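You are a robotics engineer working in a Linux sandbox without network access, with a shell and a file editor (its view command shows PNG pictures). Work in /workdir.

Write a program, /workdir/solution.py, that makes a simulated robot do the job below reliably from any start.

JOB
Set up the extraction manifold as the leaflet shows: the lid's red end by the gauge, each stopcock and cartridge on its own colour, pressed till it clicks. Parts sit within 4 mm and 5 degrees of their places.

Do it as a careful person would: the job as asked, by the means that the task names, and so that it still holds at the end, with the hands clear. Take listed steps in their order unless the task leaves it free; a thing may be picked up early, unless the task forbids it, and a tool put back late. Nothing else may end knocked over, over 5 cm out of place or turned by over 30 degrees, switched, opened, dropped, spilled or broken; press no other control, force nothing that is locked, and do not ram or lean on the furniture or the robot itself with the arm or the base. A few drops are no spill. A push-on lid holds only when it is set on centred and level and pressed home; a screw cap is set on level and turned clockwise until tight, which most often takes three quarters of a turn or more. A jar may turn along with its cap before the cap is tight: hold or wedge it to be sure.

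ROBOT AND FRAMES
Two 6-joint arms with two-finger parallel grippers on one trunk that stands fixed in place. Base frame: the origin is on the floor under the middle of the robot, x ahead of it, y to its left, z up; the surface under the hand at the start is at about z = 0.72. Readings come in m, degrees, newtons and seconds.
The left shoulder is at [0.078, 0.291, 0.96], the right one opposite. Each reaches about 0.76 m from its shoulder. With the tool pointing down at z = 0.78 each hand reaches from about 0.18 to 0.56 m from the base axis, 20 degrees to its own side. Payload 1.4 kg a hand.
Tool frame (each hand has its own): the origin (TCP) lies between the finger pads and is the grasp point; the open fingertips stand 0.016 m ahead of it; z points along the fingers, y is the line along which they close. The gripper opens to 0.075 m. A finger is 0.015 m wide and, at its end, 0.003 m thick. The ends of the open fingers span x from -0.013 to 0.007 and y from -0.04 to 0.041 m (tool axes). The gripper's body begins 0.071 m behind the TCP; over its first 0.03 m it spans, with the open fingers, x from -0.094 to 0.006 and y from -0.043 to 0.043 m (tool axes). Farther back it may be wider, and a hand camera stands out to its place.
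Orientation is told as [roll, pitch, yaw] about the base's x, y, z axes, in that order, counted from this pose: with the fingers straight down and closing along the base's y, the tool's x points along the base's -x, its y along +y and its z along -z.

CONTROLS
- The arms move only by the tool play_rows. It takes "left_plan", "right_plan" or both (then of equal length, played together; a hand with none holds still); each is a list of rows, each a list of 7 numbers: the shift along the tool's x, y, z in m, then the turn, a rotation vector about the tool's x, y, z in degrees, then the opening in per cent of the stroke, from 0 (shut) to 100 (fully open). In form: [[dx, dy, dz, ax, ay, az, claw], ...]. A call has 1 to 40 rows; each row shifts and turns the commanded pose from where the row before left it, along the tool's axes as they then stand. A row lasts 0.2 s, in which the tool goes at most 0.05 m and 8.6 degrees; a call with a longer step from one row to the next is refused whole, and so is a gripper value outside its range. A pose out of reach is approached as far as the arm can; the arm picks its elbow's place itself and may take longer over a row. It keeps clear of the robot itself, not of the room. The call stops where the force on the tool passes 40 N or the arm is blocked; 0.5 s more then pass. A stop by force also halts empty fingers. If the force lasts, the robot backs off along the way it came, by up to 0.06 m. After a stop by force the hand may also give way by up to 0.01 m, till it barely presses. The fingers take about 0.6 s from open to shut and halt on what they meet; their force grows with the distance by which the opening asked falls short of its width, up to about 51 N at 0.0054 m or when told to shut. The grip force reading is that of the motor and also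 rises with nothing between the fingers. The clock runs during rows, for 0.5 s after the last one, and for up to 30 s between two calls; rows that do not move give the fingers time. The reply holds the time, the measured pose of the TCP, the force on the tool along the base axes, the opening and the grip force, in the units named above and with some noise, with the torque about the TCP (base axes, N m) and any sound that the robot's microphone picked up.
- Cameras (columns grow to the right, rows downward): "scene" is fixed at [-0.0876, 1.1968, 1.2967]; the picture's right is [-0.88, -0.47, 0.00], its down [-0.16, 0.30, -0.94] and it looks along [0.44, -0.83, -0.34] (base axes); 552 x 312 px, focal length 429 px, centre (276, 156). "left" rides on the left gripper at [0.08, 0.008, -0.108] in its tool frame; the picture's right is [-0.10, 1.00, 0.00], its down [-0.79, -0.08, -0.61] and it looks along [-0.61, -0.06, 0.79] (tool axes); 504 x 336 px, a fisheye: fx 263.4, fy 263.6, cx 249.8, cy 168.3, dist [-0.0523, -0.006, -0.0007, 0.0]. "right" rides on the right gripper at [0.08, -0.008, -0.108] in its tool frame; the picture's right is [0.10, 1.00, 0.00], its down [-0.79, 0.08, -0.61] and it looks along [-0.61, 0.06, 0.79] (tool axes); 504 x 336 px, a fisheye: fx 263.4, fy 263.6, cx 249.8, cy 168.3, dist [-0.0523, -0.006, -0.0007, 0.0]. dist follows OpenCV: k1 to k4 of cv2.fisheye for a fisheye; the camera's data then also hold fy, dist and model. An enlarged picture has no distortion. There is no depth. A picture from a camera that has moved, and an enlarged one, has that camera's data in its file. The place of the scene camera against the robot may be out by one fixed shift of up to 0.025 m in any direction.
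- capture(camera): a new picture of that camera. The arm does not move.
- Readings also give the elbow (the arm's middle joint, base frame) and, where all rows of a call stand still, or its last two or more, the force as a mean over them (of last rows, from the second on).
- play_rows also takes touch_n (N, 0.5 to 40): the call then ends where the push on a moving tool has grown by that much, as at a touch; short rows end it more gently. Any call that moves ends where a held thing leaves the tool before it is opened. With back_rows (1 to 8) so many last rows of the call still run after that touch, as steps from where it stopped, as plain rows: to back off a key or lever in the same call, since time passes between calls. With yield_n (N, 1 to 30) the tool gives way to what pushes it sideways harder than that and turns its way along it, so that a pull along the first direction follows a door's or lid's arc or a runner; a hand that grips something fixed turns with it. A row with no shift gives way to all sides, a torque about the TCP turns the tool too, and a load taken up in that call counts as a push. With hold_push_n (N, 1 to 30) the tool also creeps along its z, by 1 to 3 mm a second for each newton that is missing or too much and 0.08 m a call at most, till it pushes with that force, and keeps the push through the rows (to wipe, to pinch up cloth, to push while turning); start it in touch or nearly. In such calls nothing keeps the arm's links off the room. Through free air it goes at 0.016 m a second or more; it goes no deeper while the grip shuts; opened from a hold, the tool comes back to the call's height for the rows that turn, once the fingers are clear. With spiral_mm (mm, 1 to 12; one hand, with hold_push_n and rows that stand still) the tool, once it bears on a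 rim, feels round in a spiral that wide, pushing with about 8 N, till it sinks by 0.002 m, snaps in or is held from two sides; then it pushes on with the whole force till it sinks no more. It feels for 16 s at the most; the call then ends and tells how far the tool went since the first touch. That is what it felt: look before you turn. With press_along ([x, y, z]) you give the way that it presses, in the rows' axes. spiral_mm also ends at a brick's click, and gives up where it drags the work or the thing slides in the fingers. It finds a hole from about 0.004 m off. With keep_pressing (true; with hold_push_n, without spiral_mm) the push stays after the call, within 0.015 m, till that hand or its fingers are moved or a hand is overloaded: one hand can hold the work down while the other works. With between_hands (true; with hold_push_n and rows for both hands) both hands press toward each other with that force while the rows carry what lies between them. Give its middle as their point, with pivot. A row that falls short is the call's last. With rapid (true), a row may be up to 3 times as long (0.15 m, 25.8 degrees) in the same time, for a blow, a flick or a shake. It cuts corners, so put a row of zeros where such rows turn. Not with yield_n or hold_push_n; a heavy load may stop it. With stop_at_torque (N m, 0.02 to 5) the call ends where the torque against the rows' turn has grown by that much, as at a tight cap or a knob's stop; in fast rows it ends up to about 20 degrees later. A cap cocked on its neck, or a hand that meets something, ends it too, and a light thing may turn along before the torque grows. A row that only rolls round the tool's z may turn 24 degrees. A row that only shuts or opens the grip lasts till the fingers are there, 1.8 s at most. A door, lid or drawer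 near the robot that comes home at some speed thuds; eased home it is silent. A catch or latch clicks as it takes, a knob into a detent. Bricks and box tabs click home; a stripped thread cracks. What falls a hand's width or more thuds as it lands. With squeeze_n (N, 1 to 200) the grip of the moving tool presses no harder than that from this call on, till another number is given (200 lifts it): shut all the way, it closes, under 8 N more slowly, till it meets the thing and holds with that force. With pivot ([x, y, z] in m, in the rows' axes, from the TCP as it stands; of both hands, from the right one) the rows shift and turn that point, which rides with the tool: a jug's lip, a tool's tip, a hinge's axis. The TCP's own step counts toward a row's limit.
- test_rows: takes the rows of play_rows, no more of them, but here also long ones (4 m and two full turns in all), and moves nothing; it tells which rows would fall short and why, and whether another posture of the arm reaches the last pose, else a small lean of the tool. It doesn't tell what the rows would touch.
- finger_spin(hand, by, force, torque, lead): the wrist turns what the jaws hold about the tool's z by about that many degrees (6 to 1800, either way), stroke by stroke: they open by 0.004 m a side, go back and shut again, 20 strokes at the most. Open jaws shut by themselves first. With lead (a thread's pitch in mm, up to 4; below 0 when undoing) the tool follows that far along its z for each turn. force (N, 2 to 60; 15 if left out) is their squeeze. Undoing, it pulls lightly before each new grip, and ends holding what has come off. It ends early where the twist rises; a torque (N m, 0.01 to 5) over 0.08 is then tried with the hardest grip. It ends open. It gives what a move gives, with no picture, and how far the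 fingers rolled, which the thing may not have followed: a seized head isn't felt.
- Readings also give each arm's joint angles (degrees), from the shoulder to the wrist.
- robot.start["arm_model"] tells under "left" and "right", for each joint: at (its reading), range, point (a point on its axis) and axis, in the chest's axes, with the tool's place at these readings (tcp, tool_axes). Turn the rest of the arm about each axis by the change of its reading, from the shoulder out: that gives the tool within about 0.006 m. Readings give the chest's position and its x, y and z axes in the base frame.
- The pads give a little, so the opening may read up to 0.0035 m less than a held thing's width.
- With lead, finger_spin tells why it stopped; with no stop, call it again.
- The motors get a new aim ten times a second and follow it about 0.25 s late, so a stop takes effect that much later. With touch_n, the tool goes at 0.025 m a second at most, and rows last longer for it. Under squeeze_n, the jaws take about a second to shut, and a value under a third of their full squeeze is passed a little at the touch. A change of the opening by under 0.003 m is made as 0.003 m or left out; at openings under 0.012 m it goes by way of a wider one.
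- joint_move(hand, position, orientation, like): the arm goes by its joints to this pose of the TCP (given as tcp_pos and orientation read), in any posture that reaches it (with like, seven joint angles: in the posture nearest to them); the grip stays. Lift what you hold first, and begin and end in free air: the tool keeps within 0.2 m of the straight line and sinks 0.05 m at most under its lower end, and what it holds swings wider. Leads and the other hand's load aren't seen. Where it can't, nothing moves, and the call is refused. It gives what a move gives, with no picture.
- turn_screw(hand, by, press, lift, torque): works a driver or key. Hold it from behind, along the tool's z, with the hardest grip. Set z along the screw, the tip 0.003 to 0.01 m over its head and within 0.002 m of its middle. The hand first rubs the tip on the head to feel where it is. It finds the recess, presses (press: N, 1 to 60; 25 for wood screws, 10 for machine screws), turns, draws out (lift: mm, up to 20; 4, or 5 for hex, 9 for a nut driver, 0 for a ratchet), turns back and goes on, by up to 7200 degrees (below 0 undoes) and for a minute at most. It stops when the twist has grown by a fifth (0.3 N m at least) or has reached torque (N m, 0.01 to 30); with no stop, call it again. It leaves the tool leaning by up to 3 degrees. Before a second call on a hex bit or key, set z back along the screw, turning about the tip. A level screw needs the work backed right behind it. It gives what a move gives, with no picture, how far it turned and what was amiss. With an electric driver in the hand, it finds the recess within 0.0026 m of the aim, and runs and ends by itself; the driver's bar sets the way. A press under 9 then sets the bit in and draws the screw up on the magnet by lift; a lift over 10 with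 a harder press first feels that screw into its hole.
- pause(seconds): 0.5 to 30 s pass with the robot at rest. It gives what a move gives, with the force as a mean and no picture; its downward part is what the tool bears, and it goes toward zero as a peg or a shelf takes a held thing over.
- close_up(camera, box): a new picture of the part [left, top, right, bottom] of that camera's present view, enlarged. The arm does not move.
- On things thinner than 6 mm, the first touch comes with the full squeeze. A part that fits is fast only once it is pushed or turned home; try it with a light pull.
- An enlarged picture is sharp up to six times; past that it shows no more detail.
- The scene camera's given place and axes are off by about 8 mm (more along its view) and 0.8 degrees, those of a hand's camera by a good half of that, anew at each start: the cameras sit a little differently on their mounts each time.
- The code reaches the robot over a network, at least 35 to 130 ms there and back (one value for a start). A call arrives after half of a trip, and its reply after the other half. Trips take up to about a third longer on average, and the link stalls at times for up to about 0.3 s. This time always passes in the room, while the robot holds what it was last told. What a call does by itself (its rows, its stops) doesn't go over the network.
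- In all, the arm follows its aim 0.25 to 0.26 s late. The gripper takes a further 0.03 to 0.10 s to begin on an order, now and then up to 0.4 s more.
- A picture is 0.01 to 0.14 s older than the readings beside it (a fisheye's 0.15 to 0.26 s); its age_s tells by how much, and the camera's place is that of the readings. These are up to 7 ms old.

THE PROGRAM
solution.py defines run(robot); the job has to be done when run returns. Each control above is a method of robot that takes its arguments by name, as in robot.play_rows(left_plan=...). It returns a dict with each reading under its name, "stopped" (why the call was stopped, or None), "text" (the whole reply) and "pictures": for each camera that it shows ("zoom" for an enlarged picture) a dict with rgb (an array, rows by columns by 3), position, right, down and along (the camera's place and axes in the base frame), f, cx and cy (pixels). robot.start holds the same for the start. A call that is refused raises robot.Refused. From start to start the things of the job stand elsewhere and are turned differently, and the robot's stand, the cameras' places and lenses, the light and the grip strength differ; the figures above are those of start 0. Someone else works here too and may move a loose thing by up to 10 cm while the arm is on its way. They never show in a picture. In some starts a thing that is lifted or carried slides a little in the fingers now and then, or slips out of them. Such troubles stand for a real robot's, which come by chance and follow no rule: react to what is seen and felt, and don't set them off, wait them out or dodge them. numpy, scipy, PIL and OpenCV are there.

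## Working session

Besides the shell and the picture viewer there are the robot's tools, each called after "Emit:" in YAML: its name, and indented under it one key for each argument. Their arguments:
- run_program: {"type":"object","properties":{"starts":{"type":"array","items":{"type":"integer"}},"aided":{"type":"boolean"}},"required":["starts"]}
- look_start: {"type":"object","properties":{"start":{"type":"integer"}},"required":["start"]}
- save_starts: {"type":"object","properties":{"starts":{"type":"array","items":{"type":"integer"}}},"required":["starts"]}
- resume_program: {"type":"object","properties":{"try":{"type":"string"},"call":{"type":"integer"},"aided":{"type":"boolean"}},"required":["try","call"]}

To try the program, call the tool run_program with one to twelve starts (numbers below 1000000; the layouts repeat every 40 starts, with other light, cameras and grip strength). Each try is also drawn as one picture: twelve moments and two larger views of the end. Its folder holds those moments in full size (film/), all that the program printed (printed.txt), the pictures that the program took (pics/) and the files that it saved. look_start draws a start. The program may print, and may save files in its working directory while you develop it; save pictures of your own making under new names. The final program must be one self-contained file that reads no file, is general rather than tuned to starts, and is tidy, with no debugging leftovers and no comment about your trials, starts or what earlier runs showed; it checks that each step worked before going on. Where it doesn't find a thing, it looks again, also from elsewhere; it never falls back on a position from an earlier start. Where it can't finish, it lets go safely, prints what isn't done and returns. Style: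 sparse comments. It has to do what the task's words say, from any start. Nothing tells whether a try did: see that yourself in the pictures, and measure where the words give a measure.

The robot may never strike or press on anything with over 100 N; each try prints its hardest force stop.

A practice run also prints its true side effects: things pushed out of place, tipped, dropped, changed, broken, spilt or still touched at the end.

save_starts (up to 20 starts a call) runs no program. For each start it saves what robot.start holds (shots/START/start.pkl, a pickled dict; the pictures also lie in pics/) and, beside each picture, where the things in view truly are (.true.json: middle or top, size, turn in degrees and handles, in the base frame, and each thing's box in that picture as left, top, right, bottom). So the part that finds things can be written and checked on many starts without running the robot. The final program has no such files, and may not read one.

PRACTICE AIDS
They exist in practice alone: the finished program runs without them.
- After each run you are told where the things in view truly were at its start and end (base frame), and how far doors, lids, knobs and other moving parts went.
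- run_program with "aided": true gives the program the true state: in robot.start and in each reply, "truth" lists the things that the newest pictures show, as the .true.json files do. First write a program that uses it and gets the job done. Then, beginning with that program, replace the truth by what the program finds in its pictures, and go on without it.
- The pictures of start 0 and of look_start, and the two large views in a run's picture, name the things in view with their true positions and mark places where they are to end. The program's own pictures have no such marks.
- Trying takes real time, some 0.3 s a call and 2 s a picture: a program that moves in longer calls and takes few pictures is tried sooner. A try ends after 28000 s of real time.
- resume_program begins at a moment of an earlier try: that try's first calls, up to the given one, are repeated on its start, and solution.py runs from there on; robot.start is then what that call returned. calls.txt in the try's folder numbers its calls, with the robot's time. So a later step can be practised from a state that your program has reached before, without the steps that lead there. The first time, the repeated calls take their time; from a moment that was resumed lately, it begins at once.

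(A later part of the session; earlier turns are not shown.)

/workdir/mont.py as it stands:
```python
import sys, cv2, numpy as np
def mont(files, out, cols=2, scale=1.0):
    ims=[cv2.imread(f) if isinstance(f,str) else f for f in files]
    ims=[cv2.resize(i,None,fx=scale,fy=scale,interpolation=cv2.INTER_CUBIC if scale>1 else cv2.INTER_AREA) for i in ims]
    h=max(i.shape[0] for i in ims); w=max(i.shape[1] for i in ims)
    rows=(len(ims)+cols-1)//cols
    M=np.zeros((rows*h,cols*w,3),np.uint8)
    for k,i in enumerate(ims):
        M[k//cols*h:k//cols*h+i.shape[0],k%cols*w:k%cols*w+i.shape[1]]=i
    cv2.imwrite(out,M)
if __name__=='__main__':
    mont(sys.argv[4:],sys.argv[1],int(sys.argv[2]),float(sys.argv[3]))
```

View /workdir/v/a.png

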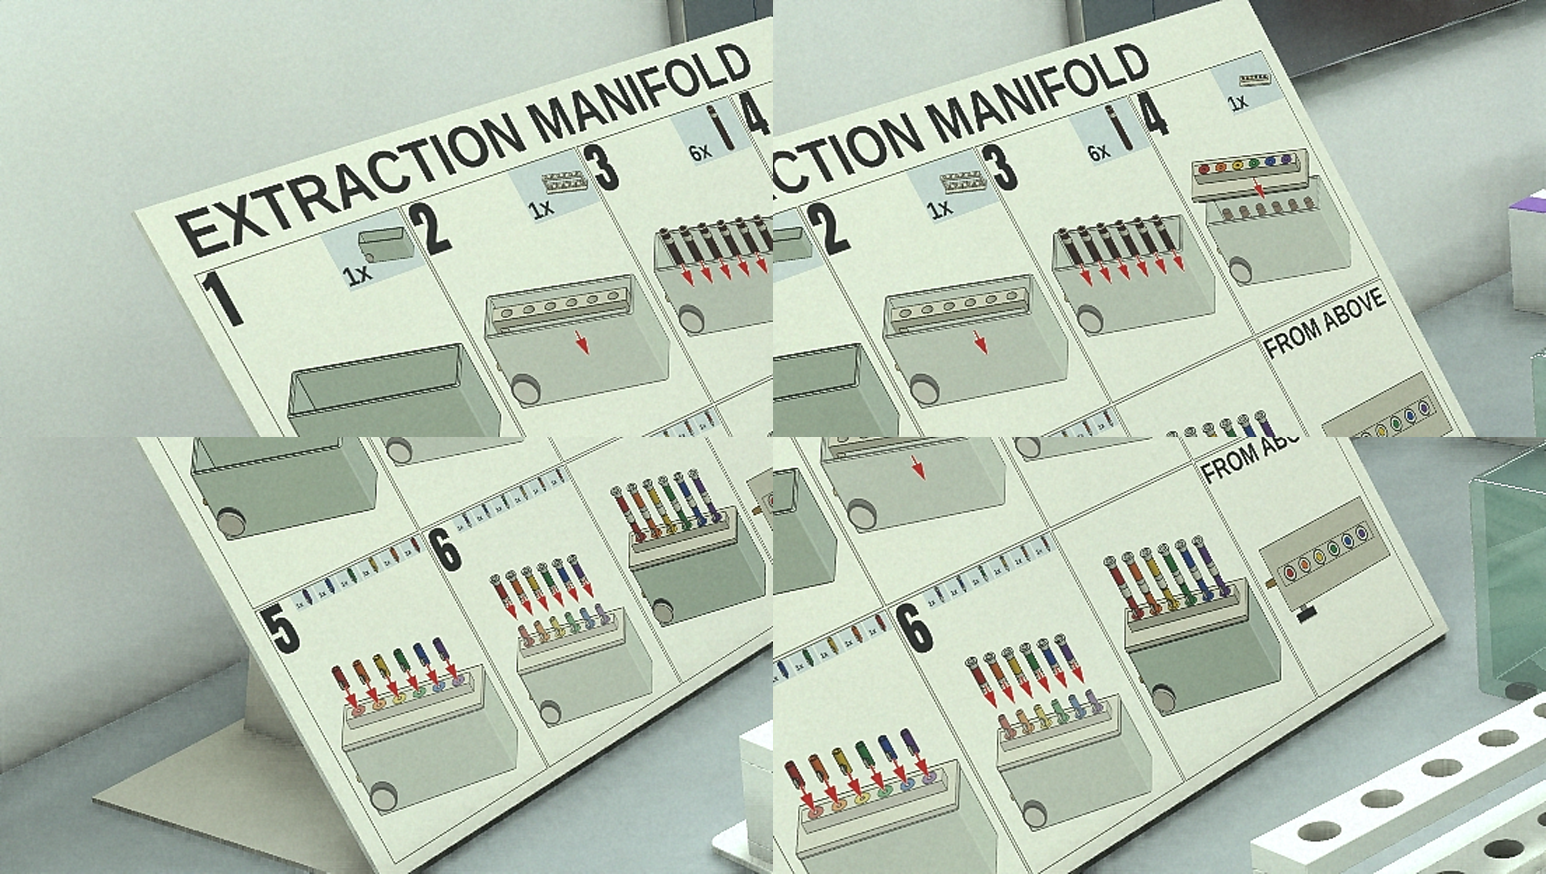

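View /workdir/v/b.png

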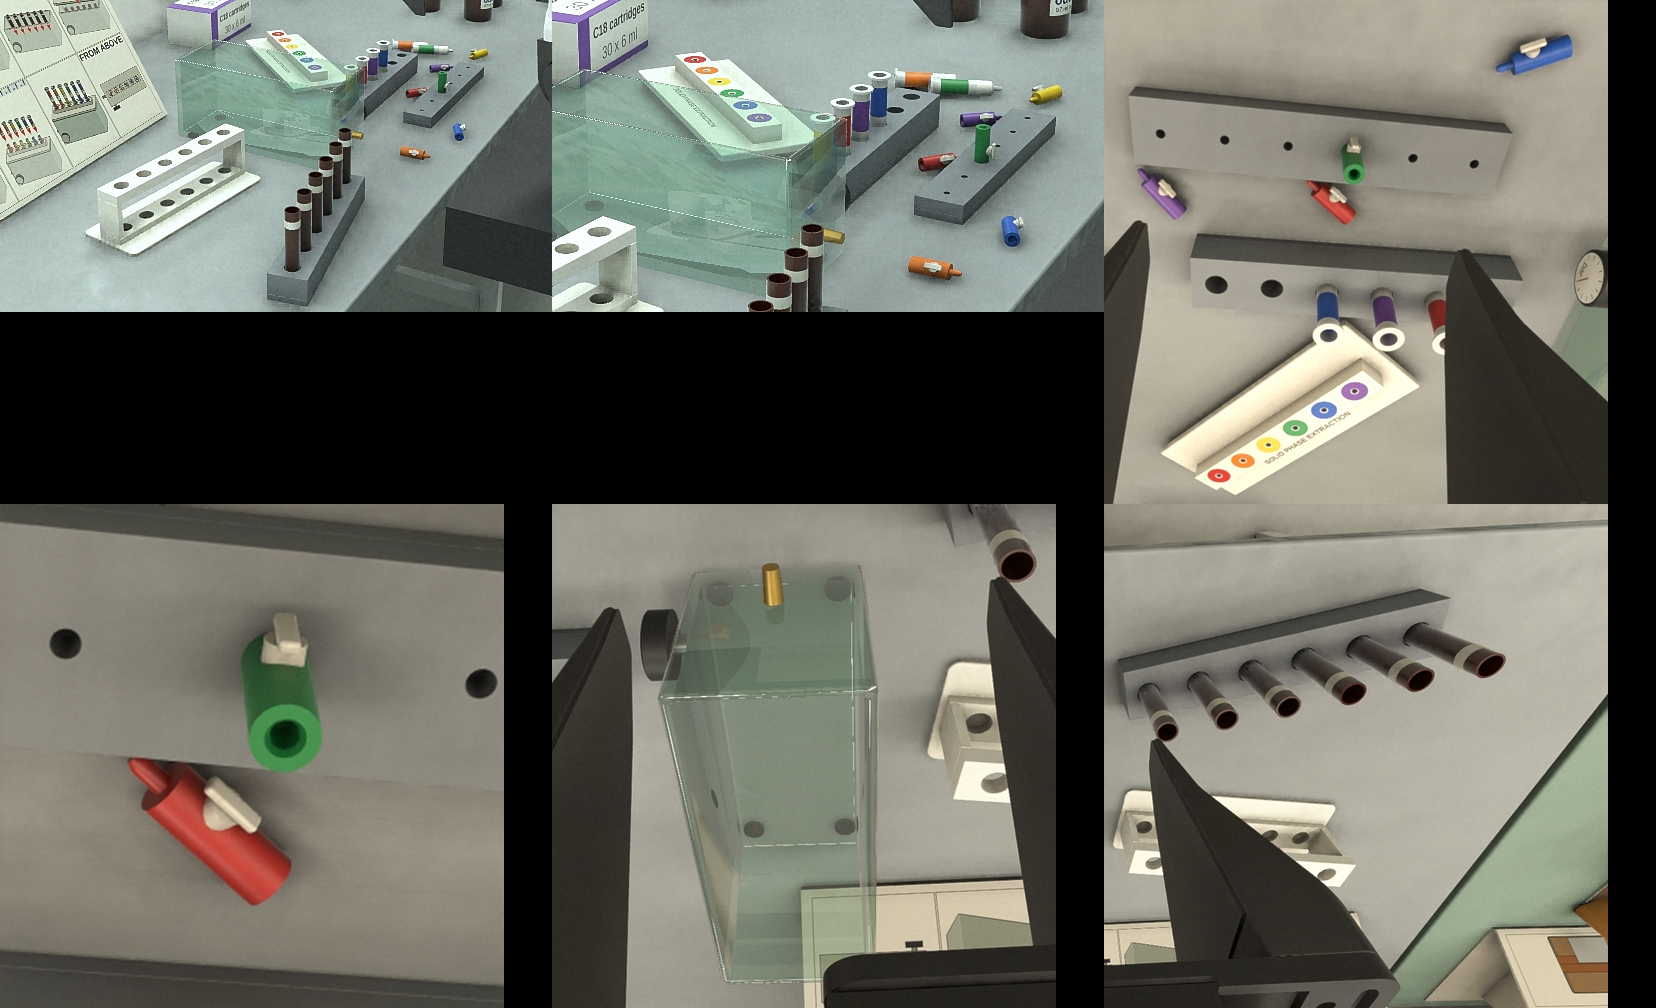

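```bash
cd /workdir; cat > lay.py <<'EOF'
import json,glob,pickle,numpy as np
def truth(s):
    T={}
    for c in ['scene','left','right']:
        for t in json.load(open(f'shots/{s}/pics/000_{c}.true.json'))['things']:
            T[(t['name'],tuple(t['centre']))]=t
    return list(T.values())
if __name__=='__main__':
  for s in range(20):
    d=pickle.load(open(f'shots/{s}/start.pkl','rb'))
    T=truth(s)
    print(s,len(T),'L',d['left_tcp_pos'],'R',d['right_tcp_pos'],'cam',d['pictures']['scene']['position'], d['chest position'])
    v=[t for t in T if 'vial' in t['name'] and 'coll' in t['name']]
    o='   '
    for t in T:
        if t in v: continue
        n=t['name'].split(); n=n[1] if n[1] in('tank','carrier','lid') else n[0][0]+n[1][0].upper()
        o+=f"{n}({t['centre'][0]:.2f},{t['centre'][1]:.2f},{t['centre'][2]:.3f};{t['yaw']:.0f},{t['tilt']}) "
    print(o); print('    vials',v[0]['centre'],v[-1]['centre'])
EOF
python3 lay.py
```

```text
0 16 L [0.2898, 0.1637, 0.9781] R [0.3007, -0.1413, 0.9784] cam [-0.0876  1.1968  1.2967] [0.0001, 0.0, 0.96]
   tank(0.52,0.13,0.779;0,0) carrier(0.53,0.35,0.753;-98,0) lid(0.64,-0.13,0.736;140,0) rS(0.41,-0.11,0.728;-39,90) oS(0.33,0.09,0.728;-88,90) yS(0.39,-0.32,0.728;159,90) gS(0.36,-0.10,0.749;-90,0) bS(0.30,-0.01,0.728;24,90) pS(0.41,-0.23,0.728;-49,90) rC(0.47,-0.03,0.763;-89,0) 
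    vials [0.32, 0.447, 0.773] [0.358, 0.251, 0.773]
1 16 L [0.3309, 0.2187, 0.999] R [0.2915, -0.4176, 0.9755] cam [0.1328 1.2868 1.4412] [-0.0002, 0.0001, 0.96]
   tank(0.47,0.19,0.779;-180,0) carrier(0.55,0.50,0.753;106,0) lid(0.68,-0.01,0.736;-91,0) rS(0.28,-0.01,0.728;-67,90) oS(0.29,0.13,0.728;-108,90) yS(0.30,-0.07,0.728;48,90) gS(0.33,-0.01,0.728;140,90) bS(0.30,0.08,0.726;27,90) pS(0.29,-0.16,0.726;38,90) rC(0.47,0.00,0.763;-88,0) 
    vials [0.425, 0.564, 0.773] [0.368, 0.372, 0.773]
2 16 L [0.3133, 0.1144, 0.979] R [0.3151, -0.1046, 0.9792] cam [0.0331 0.9289 1.2579] [-0.0001, 0.0002, 0.9599]
   tank(0.43,0.16,0.779;175,0) carrier(0.54,0.44,0.753;88,0) lid(0.64,-0.18,0.736;-168,0) rS(0.36,-0.14,0.749;-90,0) oS(0.31,0.05,0.728;-74,90) yS(0.33,-0.31,0.728;29,90) gS(0.30,-0.04,0.728;64,90) bS(0.36,-0.07,0.749;-90,0) pS(0.32,-0.22,0.728;-61,90) rC(0.47,-0.08,0.763;-93,0) 
    vials [0.347, 0.463, 0.773] [0.449, 0.291, 0.773]
3 16 L [0.2925, 0.2684, 1.0282] R [0.2659, -0.05, 0.9793] cam [-0.1152  1.2432  1.3737] [-0.0, 0.0001, 0.96]
   tank(0.44,0.24,0.779;162,0) carrier(0.54,0.52,0.753;-90,0) lid(0.65,-0.07,0.736;-8,0) rS(0.32,-0.04,0.728;124,90) oS(0.33,0.11,0.728;-20,90) yS(0.36,-0.19,0.728;87,90) gS(0.40,-0.01,0.728;-169,90) bS(0.31,0.03,0.726;-52,90) pS(0.31,-0.14,0.726;49,90) rC(0.43,0.04,0.729;-83,87) 
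    vials [0.421, 0.654, 0.773] [0.407, 0.454, 0.773]
4 16 L [0.2503, 0.1101, 1.0265] R [0.2702, -0.4532, 0.9992] cam [0.0157 0.9004 1.1744] [0.0, 0.0001, 0.9602]
   tank(0.47,0.15,0.779;177,0) carrier(0.55,0.47,0.753;-104,0) lid(0.66,-0.15,0.736;4,0) rS(0.33,-0.20,0.726;-44,90) oS(0.40,-0.06,0.726;-169,90) yS(0.36,-0.30,0.728;-83,90) gS(0.38,0.02,0.728;-18,90) bS(0.30,0.03,0.726;128,90) pS(0.36,-0.18,0.749;-90,0) rC(0.46,-0.09,0.763;-90,0) 
    vials [0.417, 0.496, 0.773] [0.358, 0.305, 0.773]
5 16 L [0.2957, 0.1569, 0.9783] R [0.2736, -0.4484, 0.9775] cam [0.2339 0.983  1.285 ] [0.0001, 0.0, 0.9599]
   tank(0.47,0.17,0.779;-10,0) carrier(0.60,0.51,0.753;-78,0) lid(0.62,-0.19,0.736;-71,0) rS(0.33,-0.15,0.726;-16,90) oS(0.34,0.05,0.728;91,90) yS(0.46,-0.32,0.728;2,90) gS(0.36,-0.10,0.749;-90,0) bS(0.29,-0.03,0.728;-149,90) pS(0.26,-0.19,0.726;108,90) rC(0.42,-0.09,0.729;-93,87) 
    vials [0.48, 0.49, 0.773] [0.418, 0.3, 0.773]
6 16 L [0.2718, 0.4509, 1.0059] R [0.2962, -0.1514, 0.9783] cam [ 0.1199 -0.8116  1.1018] [-0.0001, -0.0, 0.9599]
   tank(0.56,0.09,0.779;91,0) carrier(0.59,0.40,0.753;97,0) lid(0.66,-0.21,0.736;-99,0) rS(0.36,-0.19,0.728;-43,90) oS(0.37,0.04,0.726;-68,90) yS(0.36,-0.31,0.728;110,90) gS(0.41,-0.15,0.749;-90,0) bS(0.41,-0.12,0.749;-90,0) pS(0.41,-0.30,0.726;86,90) rC(0.52,-0.12,0.763;-87,0) 
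    vials [0.395, 0.442, 0.773] [0.437, 0.246, 0.773]
7 16 L [0.2915, 0.1603, 0.9784] R [0.2779, -0.4416, 1.0139] cam [-0.0711  1.1461  1.3902] [0.0001, -0.0002, 0.9599]
   tank(0.45,0.20,0.779;1,0) carrier(0.56,0.43,0.753;-96,0) lid(0.65,-0.13,0.736;-155,0) rS(0.29,-0.15,0.728;-27,90) oS(0.40,0.04,0.726;-46,90) yS(0.34,-0.25,0.726;-126,90) gS(0.36,-0.10,0.749;-90,0) bS(0.51,0.05,0.728;44,90) pS(0.36,-0.18,0.749;-90,0) rC(0.48,-0.05,0.763;-90,0) 
    vials [0.426, 0.541, 0.773] [0.417, 0.342, 0.773]
8 16 L [0.2727, 0.0269, 0.9801] R [0.3123, -0.3366, 1.0307] cam [0.2237 0.8904 1.1006] [-0.0, 0.0001, 0.96]
   tank(0.60,-0.05,0.779;94,0) carrier(0.56,0.32,0.753;16,0) lid(0.70,-0.39,0.736;-85,0) rS(0.37,-0.35,0.728;-34,90) oS(0.38,-0.16,0.728;-61,90) yS(0.41,-0.42,0.749;-90,0) gS(0.37,-0.31,0.728;-48,90) bS(0.34,-0.26,0.728;74,90) pS(0.36,-0.47,0.726;35,90) rC(0.52,-0.27,0.763;-96,0) 
    vials [0.376, 0.308, 0.773] [0.379, 0.108, 0.773]
9 16 L [0.2716, 0.0326, 0.9794] R [0.3149, -0.3773, 1.0078] cam [-0.0167 -0.905   1.2592] [-0.0, 0.0001, 0.9601]
   tank(0.51,-0.06,0.779;-90,0) carrier(0.56,0.21,0.753;-81,0) lid(0.68,-0.38,0.736;90,0) rS(0.34,-0.33,0.726;-3,90) oS(0.35,-0.07,0.726;66,90) yS(0.39,-0.52,0.728;-86,90) gS(0.40,-0.31,0.726;151,90) bS(0.41,-0.16,0.726;48,90) pS(0.36,-0.39,0.749;-90,0) rC(0.52,-0.31,0.729;-15,87) 
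    vials [0.312, 0.306, 0.773] [0.3, 0.106, 0.773]
10 16 L [0.3045, 0.2553, 0.9783] R [0.2945, -0.4062, 0.9753] cam [0.0684 1.0127 1.0862] [0.0002, -0.0001, 0.9598]
   tank(0.45,0.25,0.779;-173,0) carrier(0.54,0.53,0.753;-89,0) lid(0.62,-0.10,0.736;-53,0) rS(0.30,-0.07,0.728;143,90) oS(0.30,0.12,0.728;28,90) yS(0.31,-0.15,0.728;-149,90) gS(0.31,-0.01,0.728;26,90) bS(0.36,0.04,0.749;-90,0) pS(0.33,-0.08,0.728;153,90) rC(0.46,0.01,0.763;-90,0) 
    vials [0.419, 0.634, 0.773] [0.387, 0.437, 0.773]
11 16 L [0.2928, 0.1625, 0.9783] R [0.2807, -0.4312, 0.9755] cam [-0.1486  0.8765  1.2179] [-0.0001, -0.0001, 0.96]
   tank(0.48,0.17,0.779;180,0) carrier(0.59,0.51,0.753;78,0) lid(0.63,-0.10,0.736;-111,0) rS(0.42,-0.02,0.728;-147,90) oS(0.36,0.07,0.749;-90,0) yS(0.37,-0.09,0.749;-21,0) gS(0.28,-0.03,0.728;-172,90) bS(0.30,0.09,0.728;-163,90) pS(0.42,-0.11,0.728;29,90) rC(0.48,0.03,0.763;-91,0) 
    vials [0.419, 0.543, 0.773] [0.326, 0.366, 0.773]
12 16 L [0.264, 0.0736, 0.9782] R [0.2759, -0.1869, 1.0189] cam [0.1885 1.319  1.3749] [-0.0, 0.0002, 0.9601]
   tank(0.49,0.11,0.779;-91,0) carrier(0.48,0.43,0.753;128,0) lid(0.58,-0.22,0.736;-119,0) rS(0.24,-0.26,0.728;21,90) oS(0.28,-0.03,0.728;-56,90) yS(0.35,-0.32,0.726;-158,90) gS(0.31,-0.19,0.749;-88,0) bS(0.34,-0.04,0.726;41,90) pS(0.31,-0.27,0.749;-88,0) rC(0.36,-0.20,0.728;-173,88) 
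    vials [0.342, 0.399, 0.773] [0.316, 0.201, 0.773]
13 16 L [0.2705, 0.0397, 0.9799] R [0.3129, -0.2384, 1.0147] cam [0.2156 0.9577 1.1047] [0.0001, -0.0001, 0.9598]
   tank(0.59,0.03,0.779;-110,0) carrier(0.51,0.36,0.753;-109,0) lid(0.67,-0.31,0.736;-99,0) rS(0.35,-0.23,0.726;-109,90) oS(0.44,-0.02,0.728;-31,90) yS(0.40,-0.40,0.728;-108,90) gS(0.37,-0.13,0.728;179,90) bS(0.41,-0.17,0.749;-90,0) pS(0.34,-0.37,0.728;27,90) rC(0.51,-0.18,0.763;-90,0) 
    vials [0.366, 0.353, 0.773] [0.374, 0.153, 0.773]
14 16 L [0.3161, 0.1034, 0.9789] R [0.25, -0.4812, 1.0216] cam [-0.021   1.1863  1.2796] [0.0001, -0.0, 0.96]
   tank(0.59,0.12,0.779;-91,0) carrier(0.53,0.40,0.753;-96,0) lid(0.74,-0.22,0.736;-114,0) rS(0.37,-0.22,0.728;16,90) oS(0.37,0.09,0.728;154,90) yS(0.44,-0.35,0.728;-86,90) gS(0.37,-0.06,0.728;-157,90) bS(0.34,0.02,0.728;141,90) pS(0.46,-0.20,0.726;12,90) rC(0.55,-0.20,0.763;-75,0) 
    vials [0.379, 0.348, 0.773] [0.428, 0.154, 0.773]
15 16 L [0.2401, 0.4874, 0.9756] R [0.3123, -0.1186, 0.9791] cam [0.2729 1.0061 1.1504] [-0.0, -0.0, 0.9599]
   tank(0.47,0.19,0.779;166,0) carrier(0.58,0.47,0.753;-81,0) lid(0.65,-0.12,0.736;-97,0) rS(0.30,-0.17,0.728;131,90) oS(0.33,0.04,0.728;-129,90) yS(0.49,-0.25,0.728;-76,90) gS(0.36,-0.10,0.749;-90,0) bS(0.41,0.06,0.728;113,90) pS(0.31,-0.29,0.728;-74,90) rC(0.55,-0.02,0.763;-118,0) 
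    vials [0.426, 0.566, 0.773] [0.471, 0.371, 0.773]
16 16 L [0.294, 0.2631, 0.9771] R [0.2939, -0.4071, 0.9754] cam [0.1617 1.049  1.1522] [0.0001, -0.0, 0.9602]
   tank(0.47,0.28,0.779;176,0) carrier(0.59,0.56,0.753;-96,0) lid(0.67,-0.01,0.736;-81,0) rS(0.32,-0.01,0.728;147,90) oS(0.41,0.03,0.728;-79,90) yS(0.38,-0.18,0.728;87,90) gS(0.41,-0.03,0.726;-9,90) bS(0.32,0.14,0.726;156,90) pS(0.29,-0.08,0.726;13,90) rC(0.43,-0.02,0.728;6,88) 
    vials [0.45, 0.626, 0.773] [0.333, 0.464, 0.773]
17 16 L [0.2565, 0.0909, 1.009] R [0.2905, -0.1626, 1.0266] cam [-0.0384  0.8372  1.2509] [0.0, 0.0, 0.9599]
   tank(0.53,0.08,0.779;-82,0) carrier(0.51,0.38,0.753;-112,0) lid(0.59,-0.23,0.736;-89,0) rS(0.25,-0.20,0.726;-87,90) oS(0.28,-0.02,0.728;-173,90) yS(0.26,-0.31,0.728;-115,90) gS(0.26,-0.14,0.728;-120,90) bS(0.32,-0.12,0.749;-90,0) pS(0.26,-0.25,0.726;49,90) rC(0.45,-0.15,0.729;-97,87) 
    vials [0.259, 0.389, 0.773] [0.354, 0.212, 0.773]
18 16 L [0.3421, 0.2892, 0.9783] R [0.2691, -0.051, 0.9786] cam [0.058  1.0729 1.2624] [-0.0, 0.0, 0.9599]
   tank(0.45,0.26,0.779;13,0) carrier(0.56,0.58,0.753;-80,0) lid(0.69,-0.02,0.736;-116,0) rS(0.32,-0.02,0.726;39,90) oS(0.32,0.13,0.728;177,90) yS(0.30,-0.10,0.728;179,90) gS(0.30,0.04,0.728;-173,90) bS(0.36,0.04,0.749;-90,0) pS(0.39,-0.21,0.726;162,90) rC(0.52,-0.01,0.728;9,88) 
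    vials [0.378, 0.648, 0.773] [0.453, 0.463, 0.773]
19 16 L [0.3199, 0.1035, 0.9787] R [0.2902, -0.1648, 0.9784] cam [0.0036 0.8406 1.2547] [-0.0, -0.0002, 0.96]
   tank(0.56,0.14,0.779;76,0) carrier(0.54,0.43,0.753;87,0) lid(0.59,-0.19,0.736;-86,0) rS(0.31,-0.20,0.728;-164,90) oS(0.39,0.11,0.728;150,90) yS(0.41,-0.35,0.728;133,90) gS(0.36,-0.08,0.726;6,90) bS(0.29,0.01,0.728;-161,90) pS(0.40,-0.14,0.749;-84,0) rC(0.48,-0.12,0.763;-88,0) 
    vials [0.394, 0.379, 0.773] [0.35, 0.184, 0.773]
```

```bash
cd /workdir; python3 mont.py v/a.png 3 1.0 $(for s in 1 2 3 4 5 6 7 8 9 10 11 12; do echo shots/$s/pics/000_scene.png; done)
```

```text
(no output)
```

View /workdir/v/a.png

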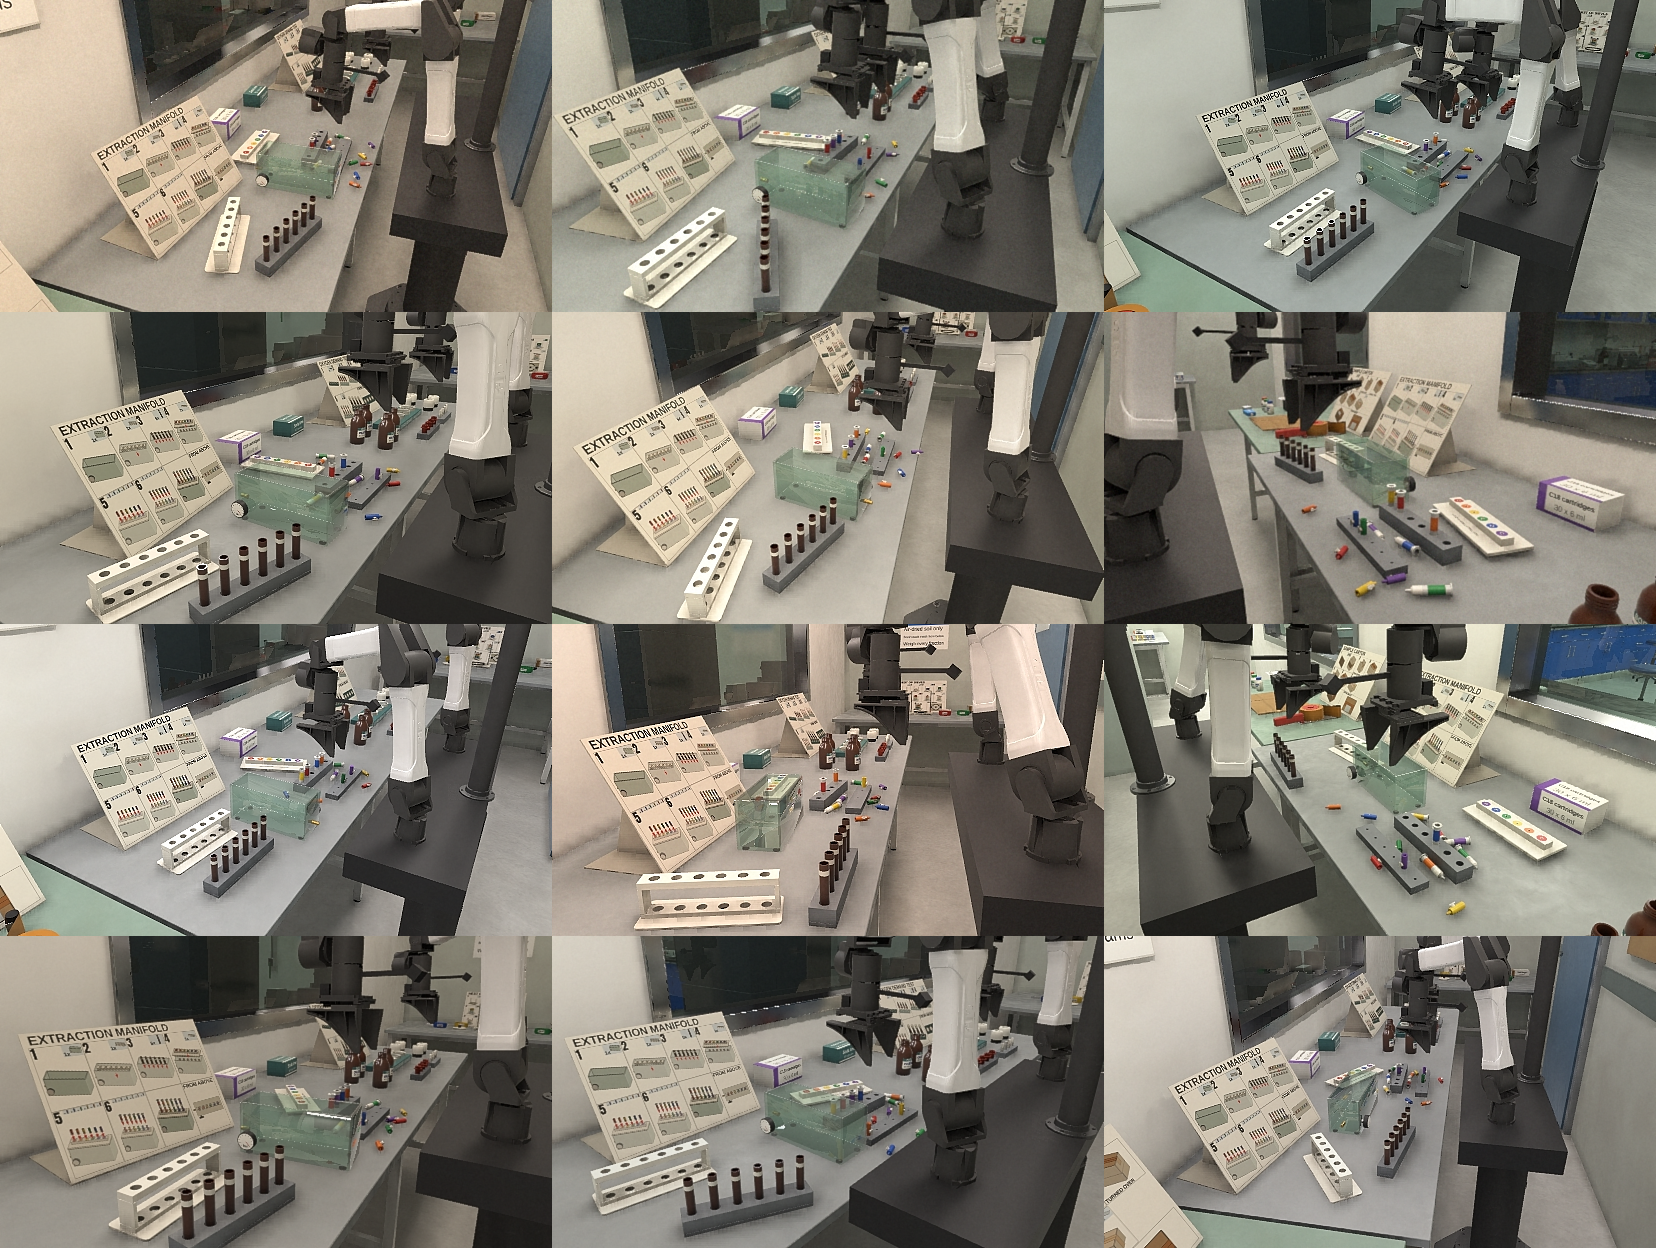

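```bash
cd /workdir; cat > geo.py <<'EOF'
import numpy as np, json, pickle
from scipy.spatial.transform import Rotation as Rot
from scipy.optimize import least_squares
def rv(v): return Rot.from_rotvec(v).as_matrix()
def logR(R): return Rot.from_matrix(R).as_rotvec()
def camR(c):
    R=np.array([c['right'],c['down'],c['along']],float).T
    u,_,vt=np.linalg.svd(R); return u@vt
def proj(c,R,p,P):
    X=(P-p)@R
    if c.get('model')=='fisheye':
        r=np.hypot(X[:,0],X[:,1])+1e-12; th=np.arctan2(r,X[:,2]); k=c['dist']
        td=th*(1+k[0]*th**2+k[1]*th**4+k[2]*th**6+k[3]*th**8)
        return np.c_[c['cx']+c['f']*td*X[:,0]/r,c['cy']+c['fy']*td*X[:,1]/r]
    return np.c_[c['cx']+c['f']*X[:,0]/X[:,2],c['cy']+c['f']*X[:,1]/X[:,2]]
S=np.array([[i,j,k] for i in(-.5,.5) for j in(-.5,.5) for k in(-.5,.5)])
def corners(t):
    return (S*t['size'])@rv([0,0,np.radians(t['yaw'])]).T+t['centre']
def fitbox(c,things):
    R0=camR(c);p0=np.array(c['position'])
    th=[t for t in things if t['tilt']==0 and 'box' in t]
    C=[corners(t) for t in th]
    def res(x):
        R=rv(x[:3])@R0;p=p0+x[3:];o=[]
        for t,P in zip(th,C):
            u=proj(c,R,p,P); o+=list(np.r_[u.min(0),u.max(0)]-t['box'])
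        return np.array(o)
    s=least_squares(res,np.zeros(6),loss='soft_l1')
    return s.x,s.fun,th
EOF
cat > t1.py <<'EOF'
from geo import *
np.set_printoptions(precision=1,suppress=True,linewidth=200)
for s in range(20):
    d=pickle.load(open(f'shots/{s}/start.pkl','rb'))
    o=f'{s:2d} '
    for cam in ['scene','left','right']:
        T=json.load(open(f'shots/{s}/pics/000_{cam}.true.json'))['things']
        x,f,th=fitbox(d['pictures'][cam],T)
        o+=f"{cam} {np.degrees(x[:3])} {x[3:]*1e3} n{len(th)} rms {np.sqrt((f**2).mean()):.2f} | "
        if s==0 and cam=='left': print(f.reshape(-1,4))
    print(o)
EOF
python3 t1.py
```

```text
[[-12.5 -10.5   3.7   2.1]
 [  0.3   0.7   6.    3.8]
 [ -6.4  -1.5  -0.    2.1]
 [ -5.8  -1.8  -0.5   2.4]
 [ -4.2  -3.1   0.3   1.5]
 [ -4.1  -3.3   0.2   2. ]
 [ -3.2  -2.8   0.7   3.1]
 [ -1.4  -4.3   2.3   1.1]
 [ -3.1  -1.2  33.2  29.1]
 [  0.3  -3.4   4.    0.2]
 [  0.4  -9.2   6.6   0.3]]
 0 scene [ 1.5 -0.8 -0.7] [-50.4  38.4  39.4] n11 rms 2.69 | left [0.3 1.7 3.5] [ 2.2 -6.9  2.7] n11 rms 7.77 | right [-5.2 -0.4 -2.1] [-11.2  27.6  22.1] n11 rms 5.83 | 
 1 scene [ 2.2 -1.   1. ] [-18.8  22.7  75.3] n10 rms 2.94 | left [-2.  -2.9 -2.5] [-11.8  14.    1.4] n10 rms 4.66 | right [-1.3 -1.3 -0. ] [-48.7 -52.1  26.3] n5 rms 6.43 | 
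 2 scene [ 0.4 -0.5  0.3] [-43.3  33.4  35.5] n12 rms 3.75 | left [ 0.6 -4.2  0.7] [-10.4  -7.3 -12.8] n12 rms 8.35 | right [-3.1  0.1 -2.8] [-0.5 21.4 17.4] n12 rms 6.32 | 
 3 scene [-0.1  1.9  2.2] [-31.9  19.4  57.4] n9 rms 3.03 | left [-4.1 -3.8  1.2] [ 0.7  3.7 12.3] n9 rms 6.59 | right [-1.8  1.  -4.1] [12.4 19.9 27.3] n9 rms 4.00 | 
 4 scene [ 1.  -0.5  0.7] [-16.3  30.7  37.1] n11 rms 4.58 | left [-0.2  1.1 -2.9] [ 0.5 11.3 -0.2] n10 rms 10.83 | right [-3.8  2.2 -4. ] [-31.2  -9.9 101.5] n11 rms 7.01 | 
 5 scene [ 0.5 -0.3  0.3] [-32.9  31.4  61.6] n10 rms 3.37 | left [ 1.   2.7 -0.2] [13.1 -4.7 15.4] n10 rms 8.51 | right [-1.3 -7.7  0.8] [-44.   3. -17.] n10 rms 2.83 | 
 6 scene [-0.2 -2.7 -0.9] [-17.6 -13.1 -21.7] n12 rms 3.18 | left [ 3.4  2.5 -1.2] [-19.2 -24.6  48.4] n11 rms 6.11 | right [-5.5  2.6 -1.1] [ 9.6 19.2 20.6] n12 rms 3.42 | 
 7 scene [ 1.3 -1.9  2.6] [-94.9  30.4  54.2] n12 rms 2.79 | left [5.5 1.8 1.1] [  4.7 -14.1   1.2] n12 rms 10.30 | right [-3.4  2.  -1.3] [-21.5  -4.8  83.7] n12 rms 5.75 | 
 8 scene [ 0.9 -1.5 -0.7] [ 1.6 32.9 26.1] n11 rms 4.24 | left [ 3.  -0.6  1.7] [ -4.9 -15.9   3.3] n11 rms 10.67 | right [-0.2  1.3  2.3] [-12.8   5.4  13.7] n11 rms 6.15 | 
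 9 scene [-0.1 -3.7  0. ] [-17.   -5.2 -34.7] n10 rms 2.84 | left [0.4 4.9 1.9] [12.9  9.3  1.6] n10 rms 8.36 | right [-0.7 -1.3 -1.6] [-3.   0.6 -9. ] n10 rms 5.10 | 
10 scene [0.8 0.7 0.2] [-31.5  23.7  33.8] n11 rms 5.18 | left [ 2.   4.9 -4.8] [19.3  7.5 13. ] n10 rms 5.69 | right [ 0.5 -0.8  2.5] [-24.1  -4.4   3.5] n9 rms 3.34 | 
11 scene [ 0.3 -0.2  0.8] [-32.5   0.2   8.9] n12 rms 4.31 | left [-0.4 -0.9 -0.1] [-4.8  2.5 -3.2] n11 rms 6.19 | right [-1.7 -0.3  0.1] [ -2.7 -37.6  33.2] n6 rms 4.64 | 
12 scene [ 1.4 -0.8 -0.8] [-25.3  35.4  43.3] n10 rms 2.88 | left [ 1.3  0.6 -5.4] [-0.2  1.2  4.6] n11 rms 4.74 | right [-3.   1.8  2.4] [11.4  4.1  8. ] n11 rms 8.09 | 
13 scene [ 1.6 -0.5 -0.2] [-14.8  39.3  39.7] n11 rms 3.98 | left [-1.9  0.8  0.8] [-4.5 -7.   0.9] n10 rms 11.15 | right [-3.6 -4.2 -0.8] [-37.8   9.1   9.5] n11 rms 7.31 | 
14 scene [ 2.7 -1.   0. ] [-41.3  61.4  64.5] n9 rms 3.05 | left [-0.9  1.1  1.4] [  5.5 -11.8  13.5] n10 rms 7.65 | right [ 2.3 -1.3  2.6] [-10.6  -9.2 -17.7] n9 rms 8.33 | 
15 scene [ 2.1 -0.8  0.5] [-9.5 50.4 43.1] n11 rms 3.70 | left [0.1 0.7 1.8] [ -0.5 -14.    3.2] n11 rms 4.67 | right [-1.5 -1.2 -0.1] [-11.7   7.8   1.4] n11 rms 4.38 | 
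16 scene [ 0.9 -0.9 -0.4] [-42.3  33.7  21.1] n9 rms 5.02 | left [-4.2  7.2  7.9] [ 47.6 -19.7  60.4] n9 rms 7.36 | right [-8.3  4.8 -6.4] [-93.3 -13.9 212.2] n3 rms 9.13 | 
17 scene [1.4 0.1 0.5] [-29.7  16.8  45.9] n10 rms 3.60 | left [ 0.5 -2.1  2.5] [-18.6  -9.9   4.4] n10 rms 6.03 | right [ 0.4 -1.1 -2. ] [-12.9   8.4  -1.4] n10 rms 3.33 | 
18 scene [1.7 0.2 0.3] [-30.1  35.7  53.1] n10 rms 2.96 | left [ 2.  -5.5  3.5] [-37.  -44.2 -33.2] n10 rms 10.64 | right [-0.1  0.5 -1.4] [-19.1  11.1  25.4] n10 rms 3.39 | 
19 scene [1.2 0.9 0.6] [-16.9   2.9  35.6] n11 rms 4.10 | left [2.  0.6 1.3] [  2.8 -12.2   6.5] n11 rms 5.88 | right [-5.   2.3 -2.7] [ 2.3 28.1 27.4] n11 rms 5.88 | 
```

```bash
cd /workdir; mkdir -p src; cat > src/kin0.py <<'EOF'
import math, pickle, time
import numpy as np
import cv2
from scipy.spatial.transform import Rotation
SIDE={'left':1,'right':-1}
LO=np.radians([-148,-88,2,-88,2,-118]); HI=np.radians([173,118,175,88,178,118])
def Rx(a):
    c,s=math.cos(a),math.sin(a); return np.array([[1,0,0],[0,c,-s],[0,s,c]])
def Ry(a):
    c,s=math.cos(a),math.sin(a); return np.array([[c,0,s],[0,1,0],[-s,0,c]])
def Rz(a):
    c,s=math.cos(a),math.sin(a); return np.array([[c,-s,0],[s,c,0],[0,0,1]])
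def expm(v): return cv2.Rodrigues(np.asarray(v,float).reshape(3,1))[0]
def logm(R): return Rotation.from_matrix(R).as_rotvec()
DOWN=np.diag([-1.,1,-1])
TOOL=np.array([0.0445,0,0.1662])
def fk(side,q):
    s=SIDE[side]
    R=Rz(-s*q[0]); p=np.array([0.06,0.3*s,0.96])+R@[0.02,0,0]
    R=R@Ry(q[1]); p=p+R@[0,0,0.264]
    R=R@Ry(q[2]); p=p+R@[-0.06,0,0.245]
    R=R@Ry(q[3]); p=p+R@[0,0,0.0741]
    R=R@Rx(-s*(q[4]-math.pi/2))@Rz(-s*q[5])
    return R,p+R@TOOL
def ik(side,R,p,margin=0.03):
    s=SIDE[side]
    W=p-R@TOOL-[0.06,0.3*s,0.96]
    psi=math.atan2(W[1],W[0]); L=Rz(-psi)@R
    a=-math.asin(np.clip(L[1,2],-1,1)); phi=math.atan2(L[0,2],L[2,2])%(2*math.pi)
    M=Rx(-a)@Ry(-phi)@L; roll=math.atan2(M[1,0],M[0,0])
    r=math.hypot(W[0],W[1])-0.02-0.0741*math.sin(phi); z=W[2]-0.0741*math.cos(phi)
    l1,l2=0.264,math.hypot(0.245,0.06)
    c=(r*r+z*z-l1*l1-l2*l2)/(2*l1*l2)
    if abs(c)>0.995: return None
    e=math.acos(c); q2=math.atan2(r,z)-math.atan2(l2*math.sin(e),l1+l2*c); q3=e+math.atan2(0.06,0.245)
    q=np.array([-s*psi,q2,q3,phi-q2-q3,math.pi/2-s*a,-s*roll])
    return q if np.all(q>LO+margin) and np.all(q<HI-margin) else None
def readR(o):
    r,p,y=np.radians(o); return Rz(y)@Ry(p)@Rx(r)@DOWN
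def readq(r,side):
    return np.radians(np.array(r[side+'_joint angles'])[[0,1,3,4,5,6]])
class Arm:
    def __init__(s,robot,side):
        s.robot=robot; s.side=side; r=robot.start
        s.R=readR(r[side+'_orientation']); s.p=np.array(r[side+'_tcp_pos']); s.claw=100; s.r=r
    def meas(s): return readR(s.r[s.side+'_orientation']),np.array(s.r[s.side+'_tcp_pos'])
    def rows(s,poses):
        out=[]
        for R,p in poses:
            out.append([*(s.R.T@(p-s.p)),*np.degrees(logm(s.R.T@R)),s.claw]); s.R,s.p=R,p
        return [[float(x) for x in r] for r in out]
    def play(s,rows,**k):
        for i in range(0,len(rows),40):
            s.r=s.robot.play_rows(**{s.side+'_plan':rows[i:i+40]},**k)
        return s.r
    def goq(s,q,v=0.035,still=2):
        q0=ik(s.side,s.R,s.p,-1)
        n=1
        while True:
            P=[fk(s.side,q0+(q-q0)*t) for t in np.linspace(0,1,n+1)]
            if all(np.linalg.norm(a[1]-b[1])<v and np.linalg.norm(logm(a[0].T@b[0]))<0.12 for a,b in zip(P,P[1:])): break
            n+=1
        return s.play(s.rows(P[1:]+[P[-1]]*still))
    def line(s,R,p,v=0.02,still=2,**k):
        w=logm(s.R.T@R); n=max(1,int(np.ceil(max(np.linalg.norm(p-s.p)/v,np.linalg.norm(w)/0.1))))
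        P=[(s.R@expm(w*t),s.p+(p-s.p)*t) for t in np.linspace(0,1,n+1)[1:]]
        return s.play(s.rows(P+[P[-1]]*still),**k)
EOF
cat > t2.py <<'EOF'
import sys; sys.path.insert(0,'src')
from kin0 import *
np.set_printoptions(precision=2,suppress=True,linewidth=200)
for s in range(0,20,3):
    d=pickle.load(open(f'shots/{s}/start.pkl','rb'))
    for side in SIDE:
        q=np.radians(np.array(d['arm_model'][side]['at'])[[0,1,3,4,5,6]])
        R,p=fk(side,q); Rr=readR(d[side+'_orientation']); pr=np.array(d[side+'_tcp_pos'])
        c=d['pictures'][side]; Rc=np.array([c['right'],c['down'],c['along']]).T
        print(side,(p-pr)*1e3,np.degrees(logm(R@Rr.T)),np.degrees(ik(side,Rr,pr)-q),Rr.T@(c['position']-pr)*1e3,np.degrees(logm(Rr.T@Rc)),c['f'],c['cx'],c['cy'],c['dist']*100)
EOF
python3 t2.py
cat > src/exp1.py <<'EOF'
def run(robot):
    A={s:Arm(robot,s) for s in SIDE}
    rng=np.random.default_rng(1); log=[]
    park=np.radians([-45,0,80,75,90,0])
    t0=time.time()
    for side,other in (('right','left'),('left','right')):
        A[other].goq(park)
        a=A[side]; n=0
        while n<40:
            tgt=np.array([rng.uniform(.38,.65),rng.uniform(-.25,0.1) if side=='right' else rng.uniform(0,.4),.73])
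            pc=np.array([rng.uniform(.2,.5),rng.uniform(-.45,0.1) if side=='right' else rng.uniform(-.1,.5),rng.uniform(.95,1.12)])
            al=tgt-pc; al/=np.linalg.norm(al)
            x=np.cross(al,rng.normal(size=3)); x/=np.linalg.norm(x)
            R=np.c_[np.cross(x,al),x,al]@Ry(0.45)
            p=pc-R@[0.08,0,-0.108]
            q=ik(side,R,p,0.08)
            if q is None or p[2]<0.92 or p[0]>0.6 or R[2,2]>-0.3: continue
            q0=ik(side,a.R,a.p,-1)
            if min(fk(side,q0+(q-q0)*t)[1][2] for t in np.linspace(0,1,10))<0.91: continue
            t1=time.time(); r=a.goq(q); t2=time.time()
            c=robot.capture(camera=side); t3=time.time()
            Rm,pm=a.meas()
            if n<12: print(side,n,r['stopped'],np.round((pm-p)*1e3,1),np.round(np.degrees(logm(Rm@R.T)),1),np.round(np.degrees(readq(r,side)-q),1),r[side+'_ft_force'],round(t2-t1,2),round(t3-t2,2),r['time_s'],list(r.get('pictures',{})))
            if n==0 and side=='right': print(r['text']); print(c['text']); print(c.keys())
            log.append(dict(side=side,qc=q,q0=q0,r={k:v for k,v in r.items() if k!='pictures'},pic=c['pictures'][side],truth=c.get('truth')))
            n+=1
    pickle.dump(log,open('log.pkl','wb')); print(time.time()-t0)
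EOF
cat src/kin0.py src/exp1.py > solution.py
```

```text
left [-0.39 -0.27 -0.17] [-0.    0.03 -0.  ] [-0.07  0.03 -0.07  0.02  0.01 -0.07] [  80.31    7.7  -108.32] [-28.48 -31.4   91.75] 263.4 249.8 168.3 [-5.23 -0.6  -0.07  0.  ]
right [-0.47 -0.18  0.01] [0.03 0.03 0.  ] [ 0.01  0.1  -0.12  0.01  0.04  0.01] [  78.82   -8.41 -108.19] [-30.63 -27.69  81.1 ] 263.4 249.8 168.3 [-5.23 -0.6  -0.07  0.  ]
left [-0.38 -0.06 -0.11] [0.03 0.06 0.01] [-0.04  0.03 -0.07 -0.02 -0.03 -0.05] [  79.97    7.26 -108.1 ] [-28.47 -31.33  91.79] 263.4 249.8 168.3 [-5.23 -0.6  -0.07  0.  ]
right [-0.61  0.01 -0.03] [-0.   -0.02 -0.01] [-0.08  0.11 -0.15  0.05 -0.01 -0.08] [  79.52   -7.24 -108.02] [-30.58 -27.77  81.09] 263.4 249.8 168.3 [-5.23 -0.6  -0.07  0.  ]
left [-0.45 -0.34 -0.13] [-0.03 -0.04 -0.07] [ 0.    0.15 -0.19  0.06  0.04  0.07] [  80.02    7.24 -108.12] [-28.46 -31.54  91.78] 263.4 249.8 168.3 [-5.23 -0.6  -0.07  0.  ]
right [-0.66 -0.18 -0.13] [-0.03 -0.01 -0.02] [-0.04  0.14 -0.19  0.05 -0.03 -0.06] [  79.76   -7.2  -107.93] [-30.54 -27.87  81.07] 263.4 249.8 168.3 [-5.23 -0.6  -0.07  0.  ]
left [-0.37  0.09  0.04] [0.04 0.02 0.04] [-0.03  0.03 -0.04 -0.04 -0.01 -0.08] [  79.49    7.06 -108.37] [-28.48 -31.38  91.73] 263.4 249.8 168.3 [-5.23 -0.6  -0.07  0.  ]
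right [-0.37  0.09 -0.07] [-0.03 -0.03 -0.05] [-0.    0.12 -0.15  0.06 -0.02 -0.05] [  79.54   -6.46 -107.89] [-30.58 -27.86  81.11] 263.4 249.8 168.3 [-5.23 -0.6  -0.07  0.  ]
left [-0.33 -0.08 -0.05] [-0.01 -0.01 -0.04] [-0.05  0.05 -0.07  0.03 -0.   -0.02] [  79.87    8.35 -108.38] [-28.44 -31.42  91.78] 263.4 249.8 168.3 [-5.23 -0.6  -0.07  0.  ]
right [-0.49  0.06 -0.1 ] [ 0.    0.01 -0.04] [-0.04  0.09 -0.12  0.02  0.01 -0.08] [  79.34   -8.46 -108.17] [-30.55 -27.76  81.14] 263.4 249.8 168.3 [-5.23 -0.6  -0.07  0.  ]
left [-0.24 -0.06  0.02] [ 0.01 -0.04  0.01] [ 0.03  0.08 -0.08  0.03  0.02  0.02] [  79.21    7.49 -108.29] [-28.48 -31.3   91.73] 263.4 249.8 168.3 [-5.23 -0.6  -0.07  0.  ]
right [-0.59 -0.22  0.06] [-0.01 -0.03 -0.04] [-0.03  0.16 -0.19  0.05 -0.02 -0.07] [  80.67   -7.36 -108.21] [-30.58 -27.7   81.12] 263.4 249.8 168.3 [-5.23 -0.6  -0.07  0.  ]
left [-0.53  0.07 -0.25] [-0.02  0.02  0.02] [ 0.02  0.1  -0.18  0.06  0.02  0.  ] [  79.14    7.8  -108.19] [-28.46 -31.34  91.79] 263.4 249.8 168.3 [-5.23 -0.6  -0.07  0.  ]
right [-0.31  0.2   0.02] [-0.03  0.03 -0.03] [-0.06 -0.02  0.02 -0.05  0.   -0.09] [  80.76   -7.42 -107.97] [-30.56 -27.72  81.16] 263.4 249.8 168.3 [-5.23 -0.6  -0.07  0.  ]
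```

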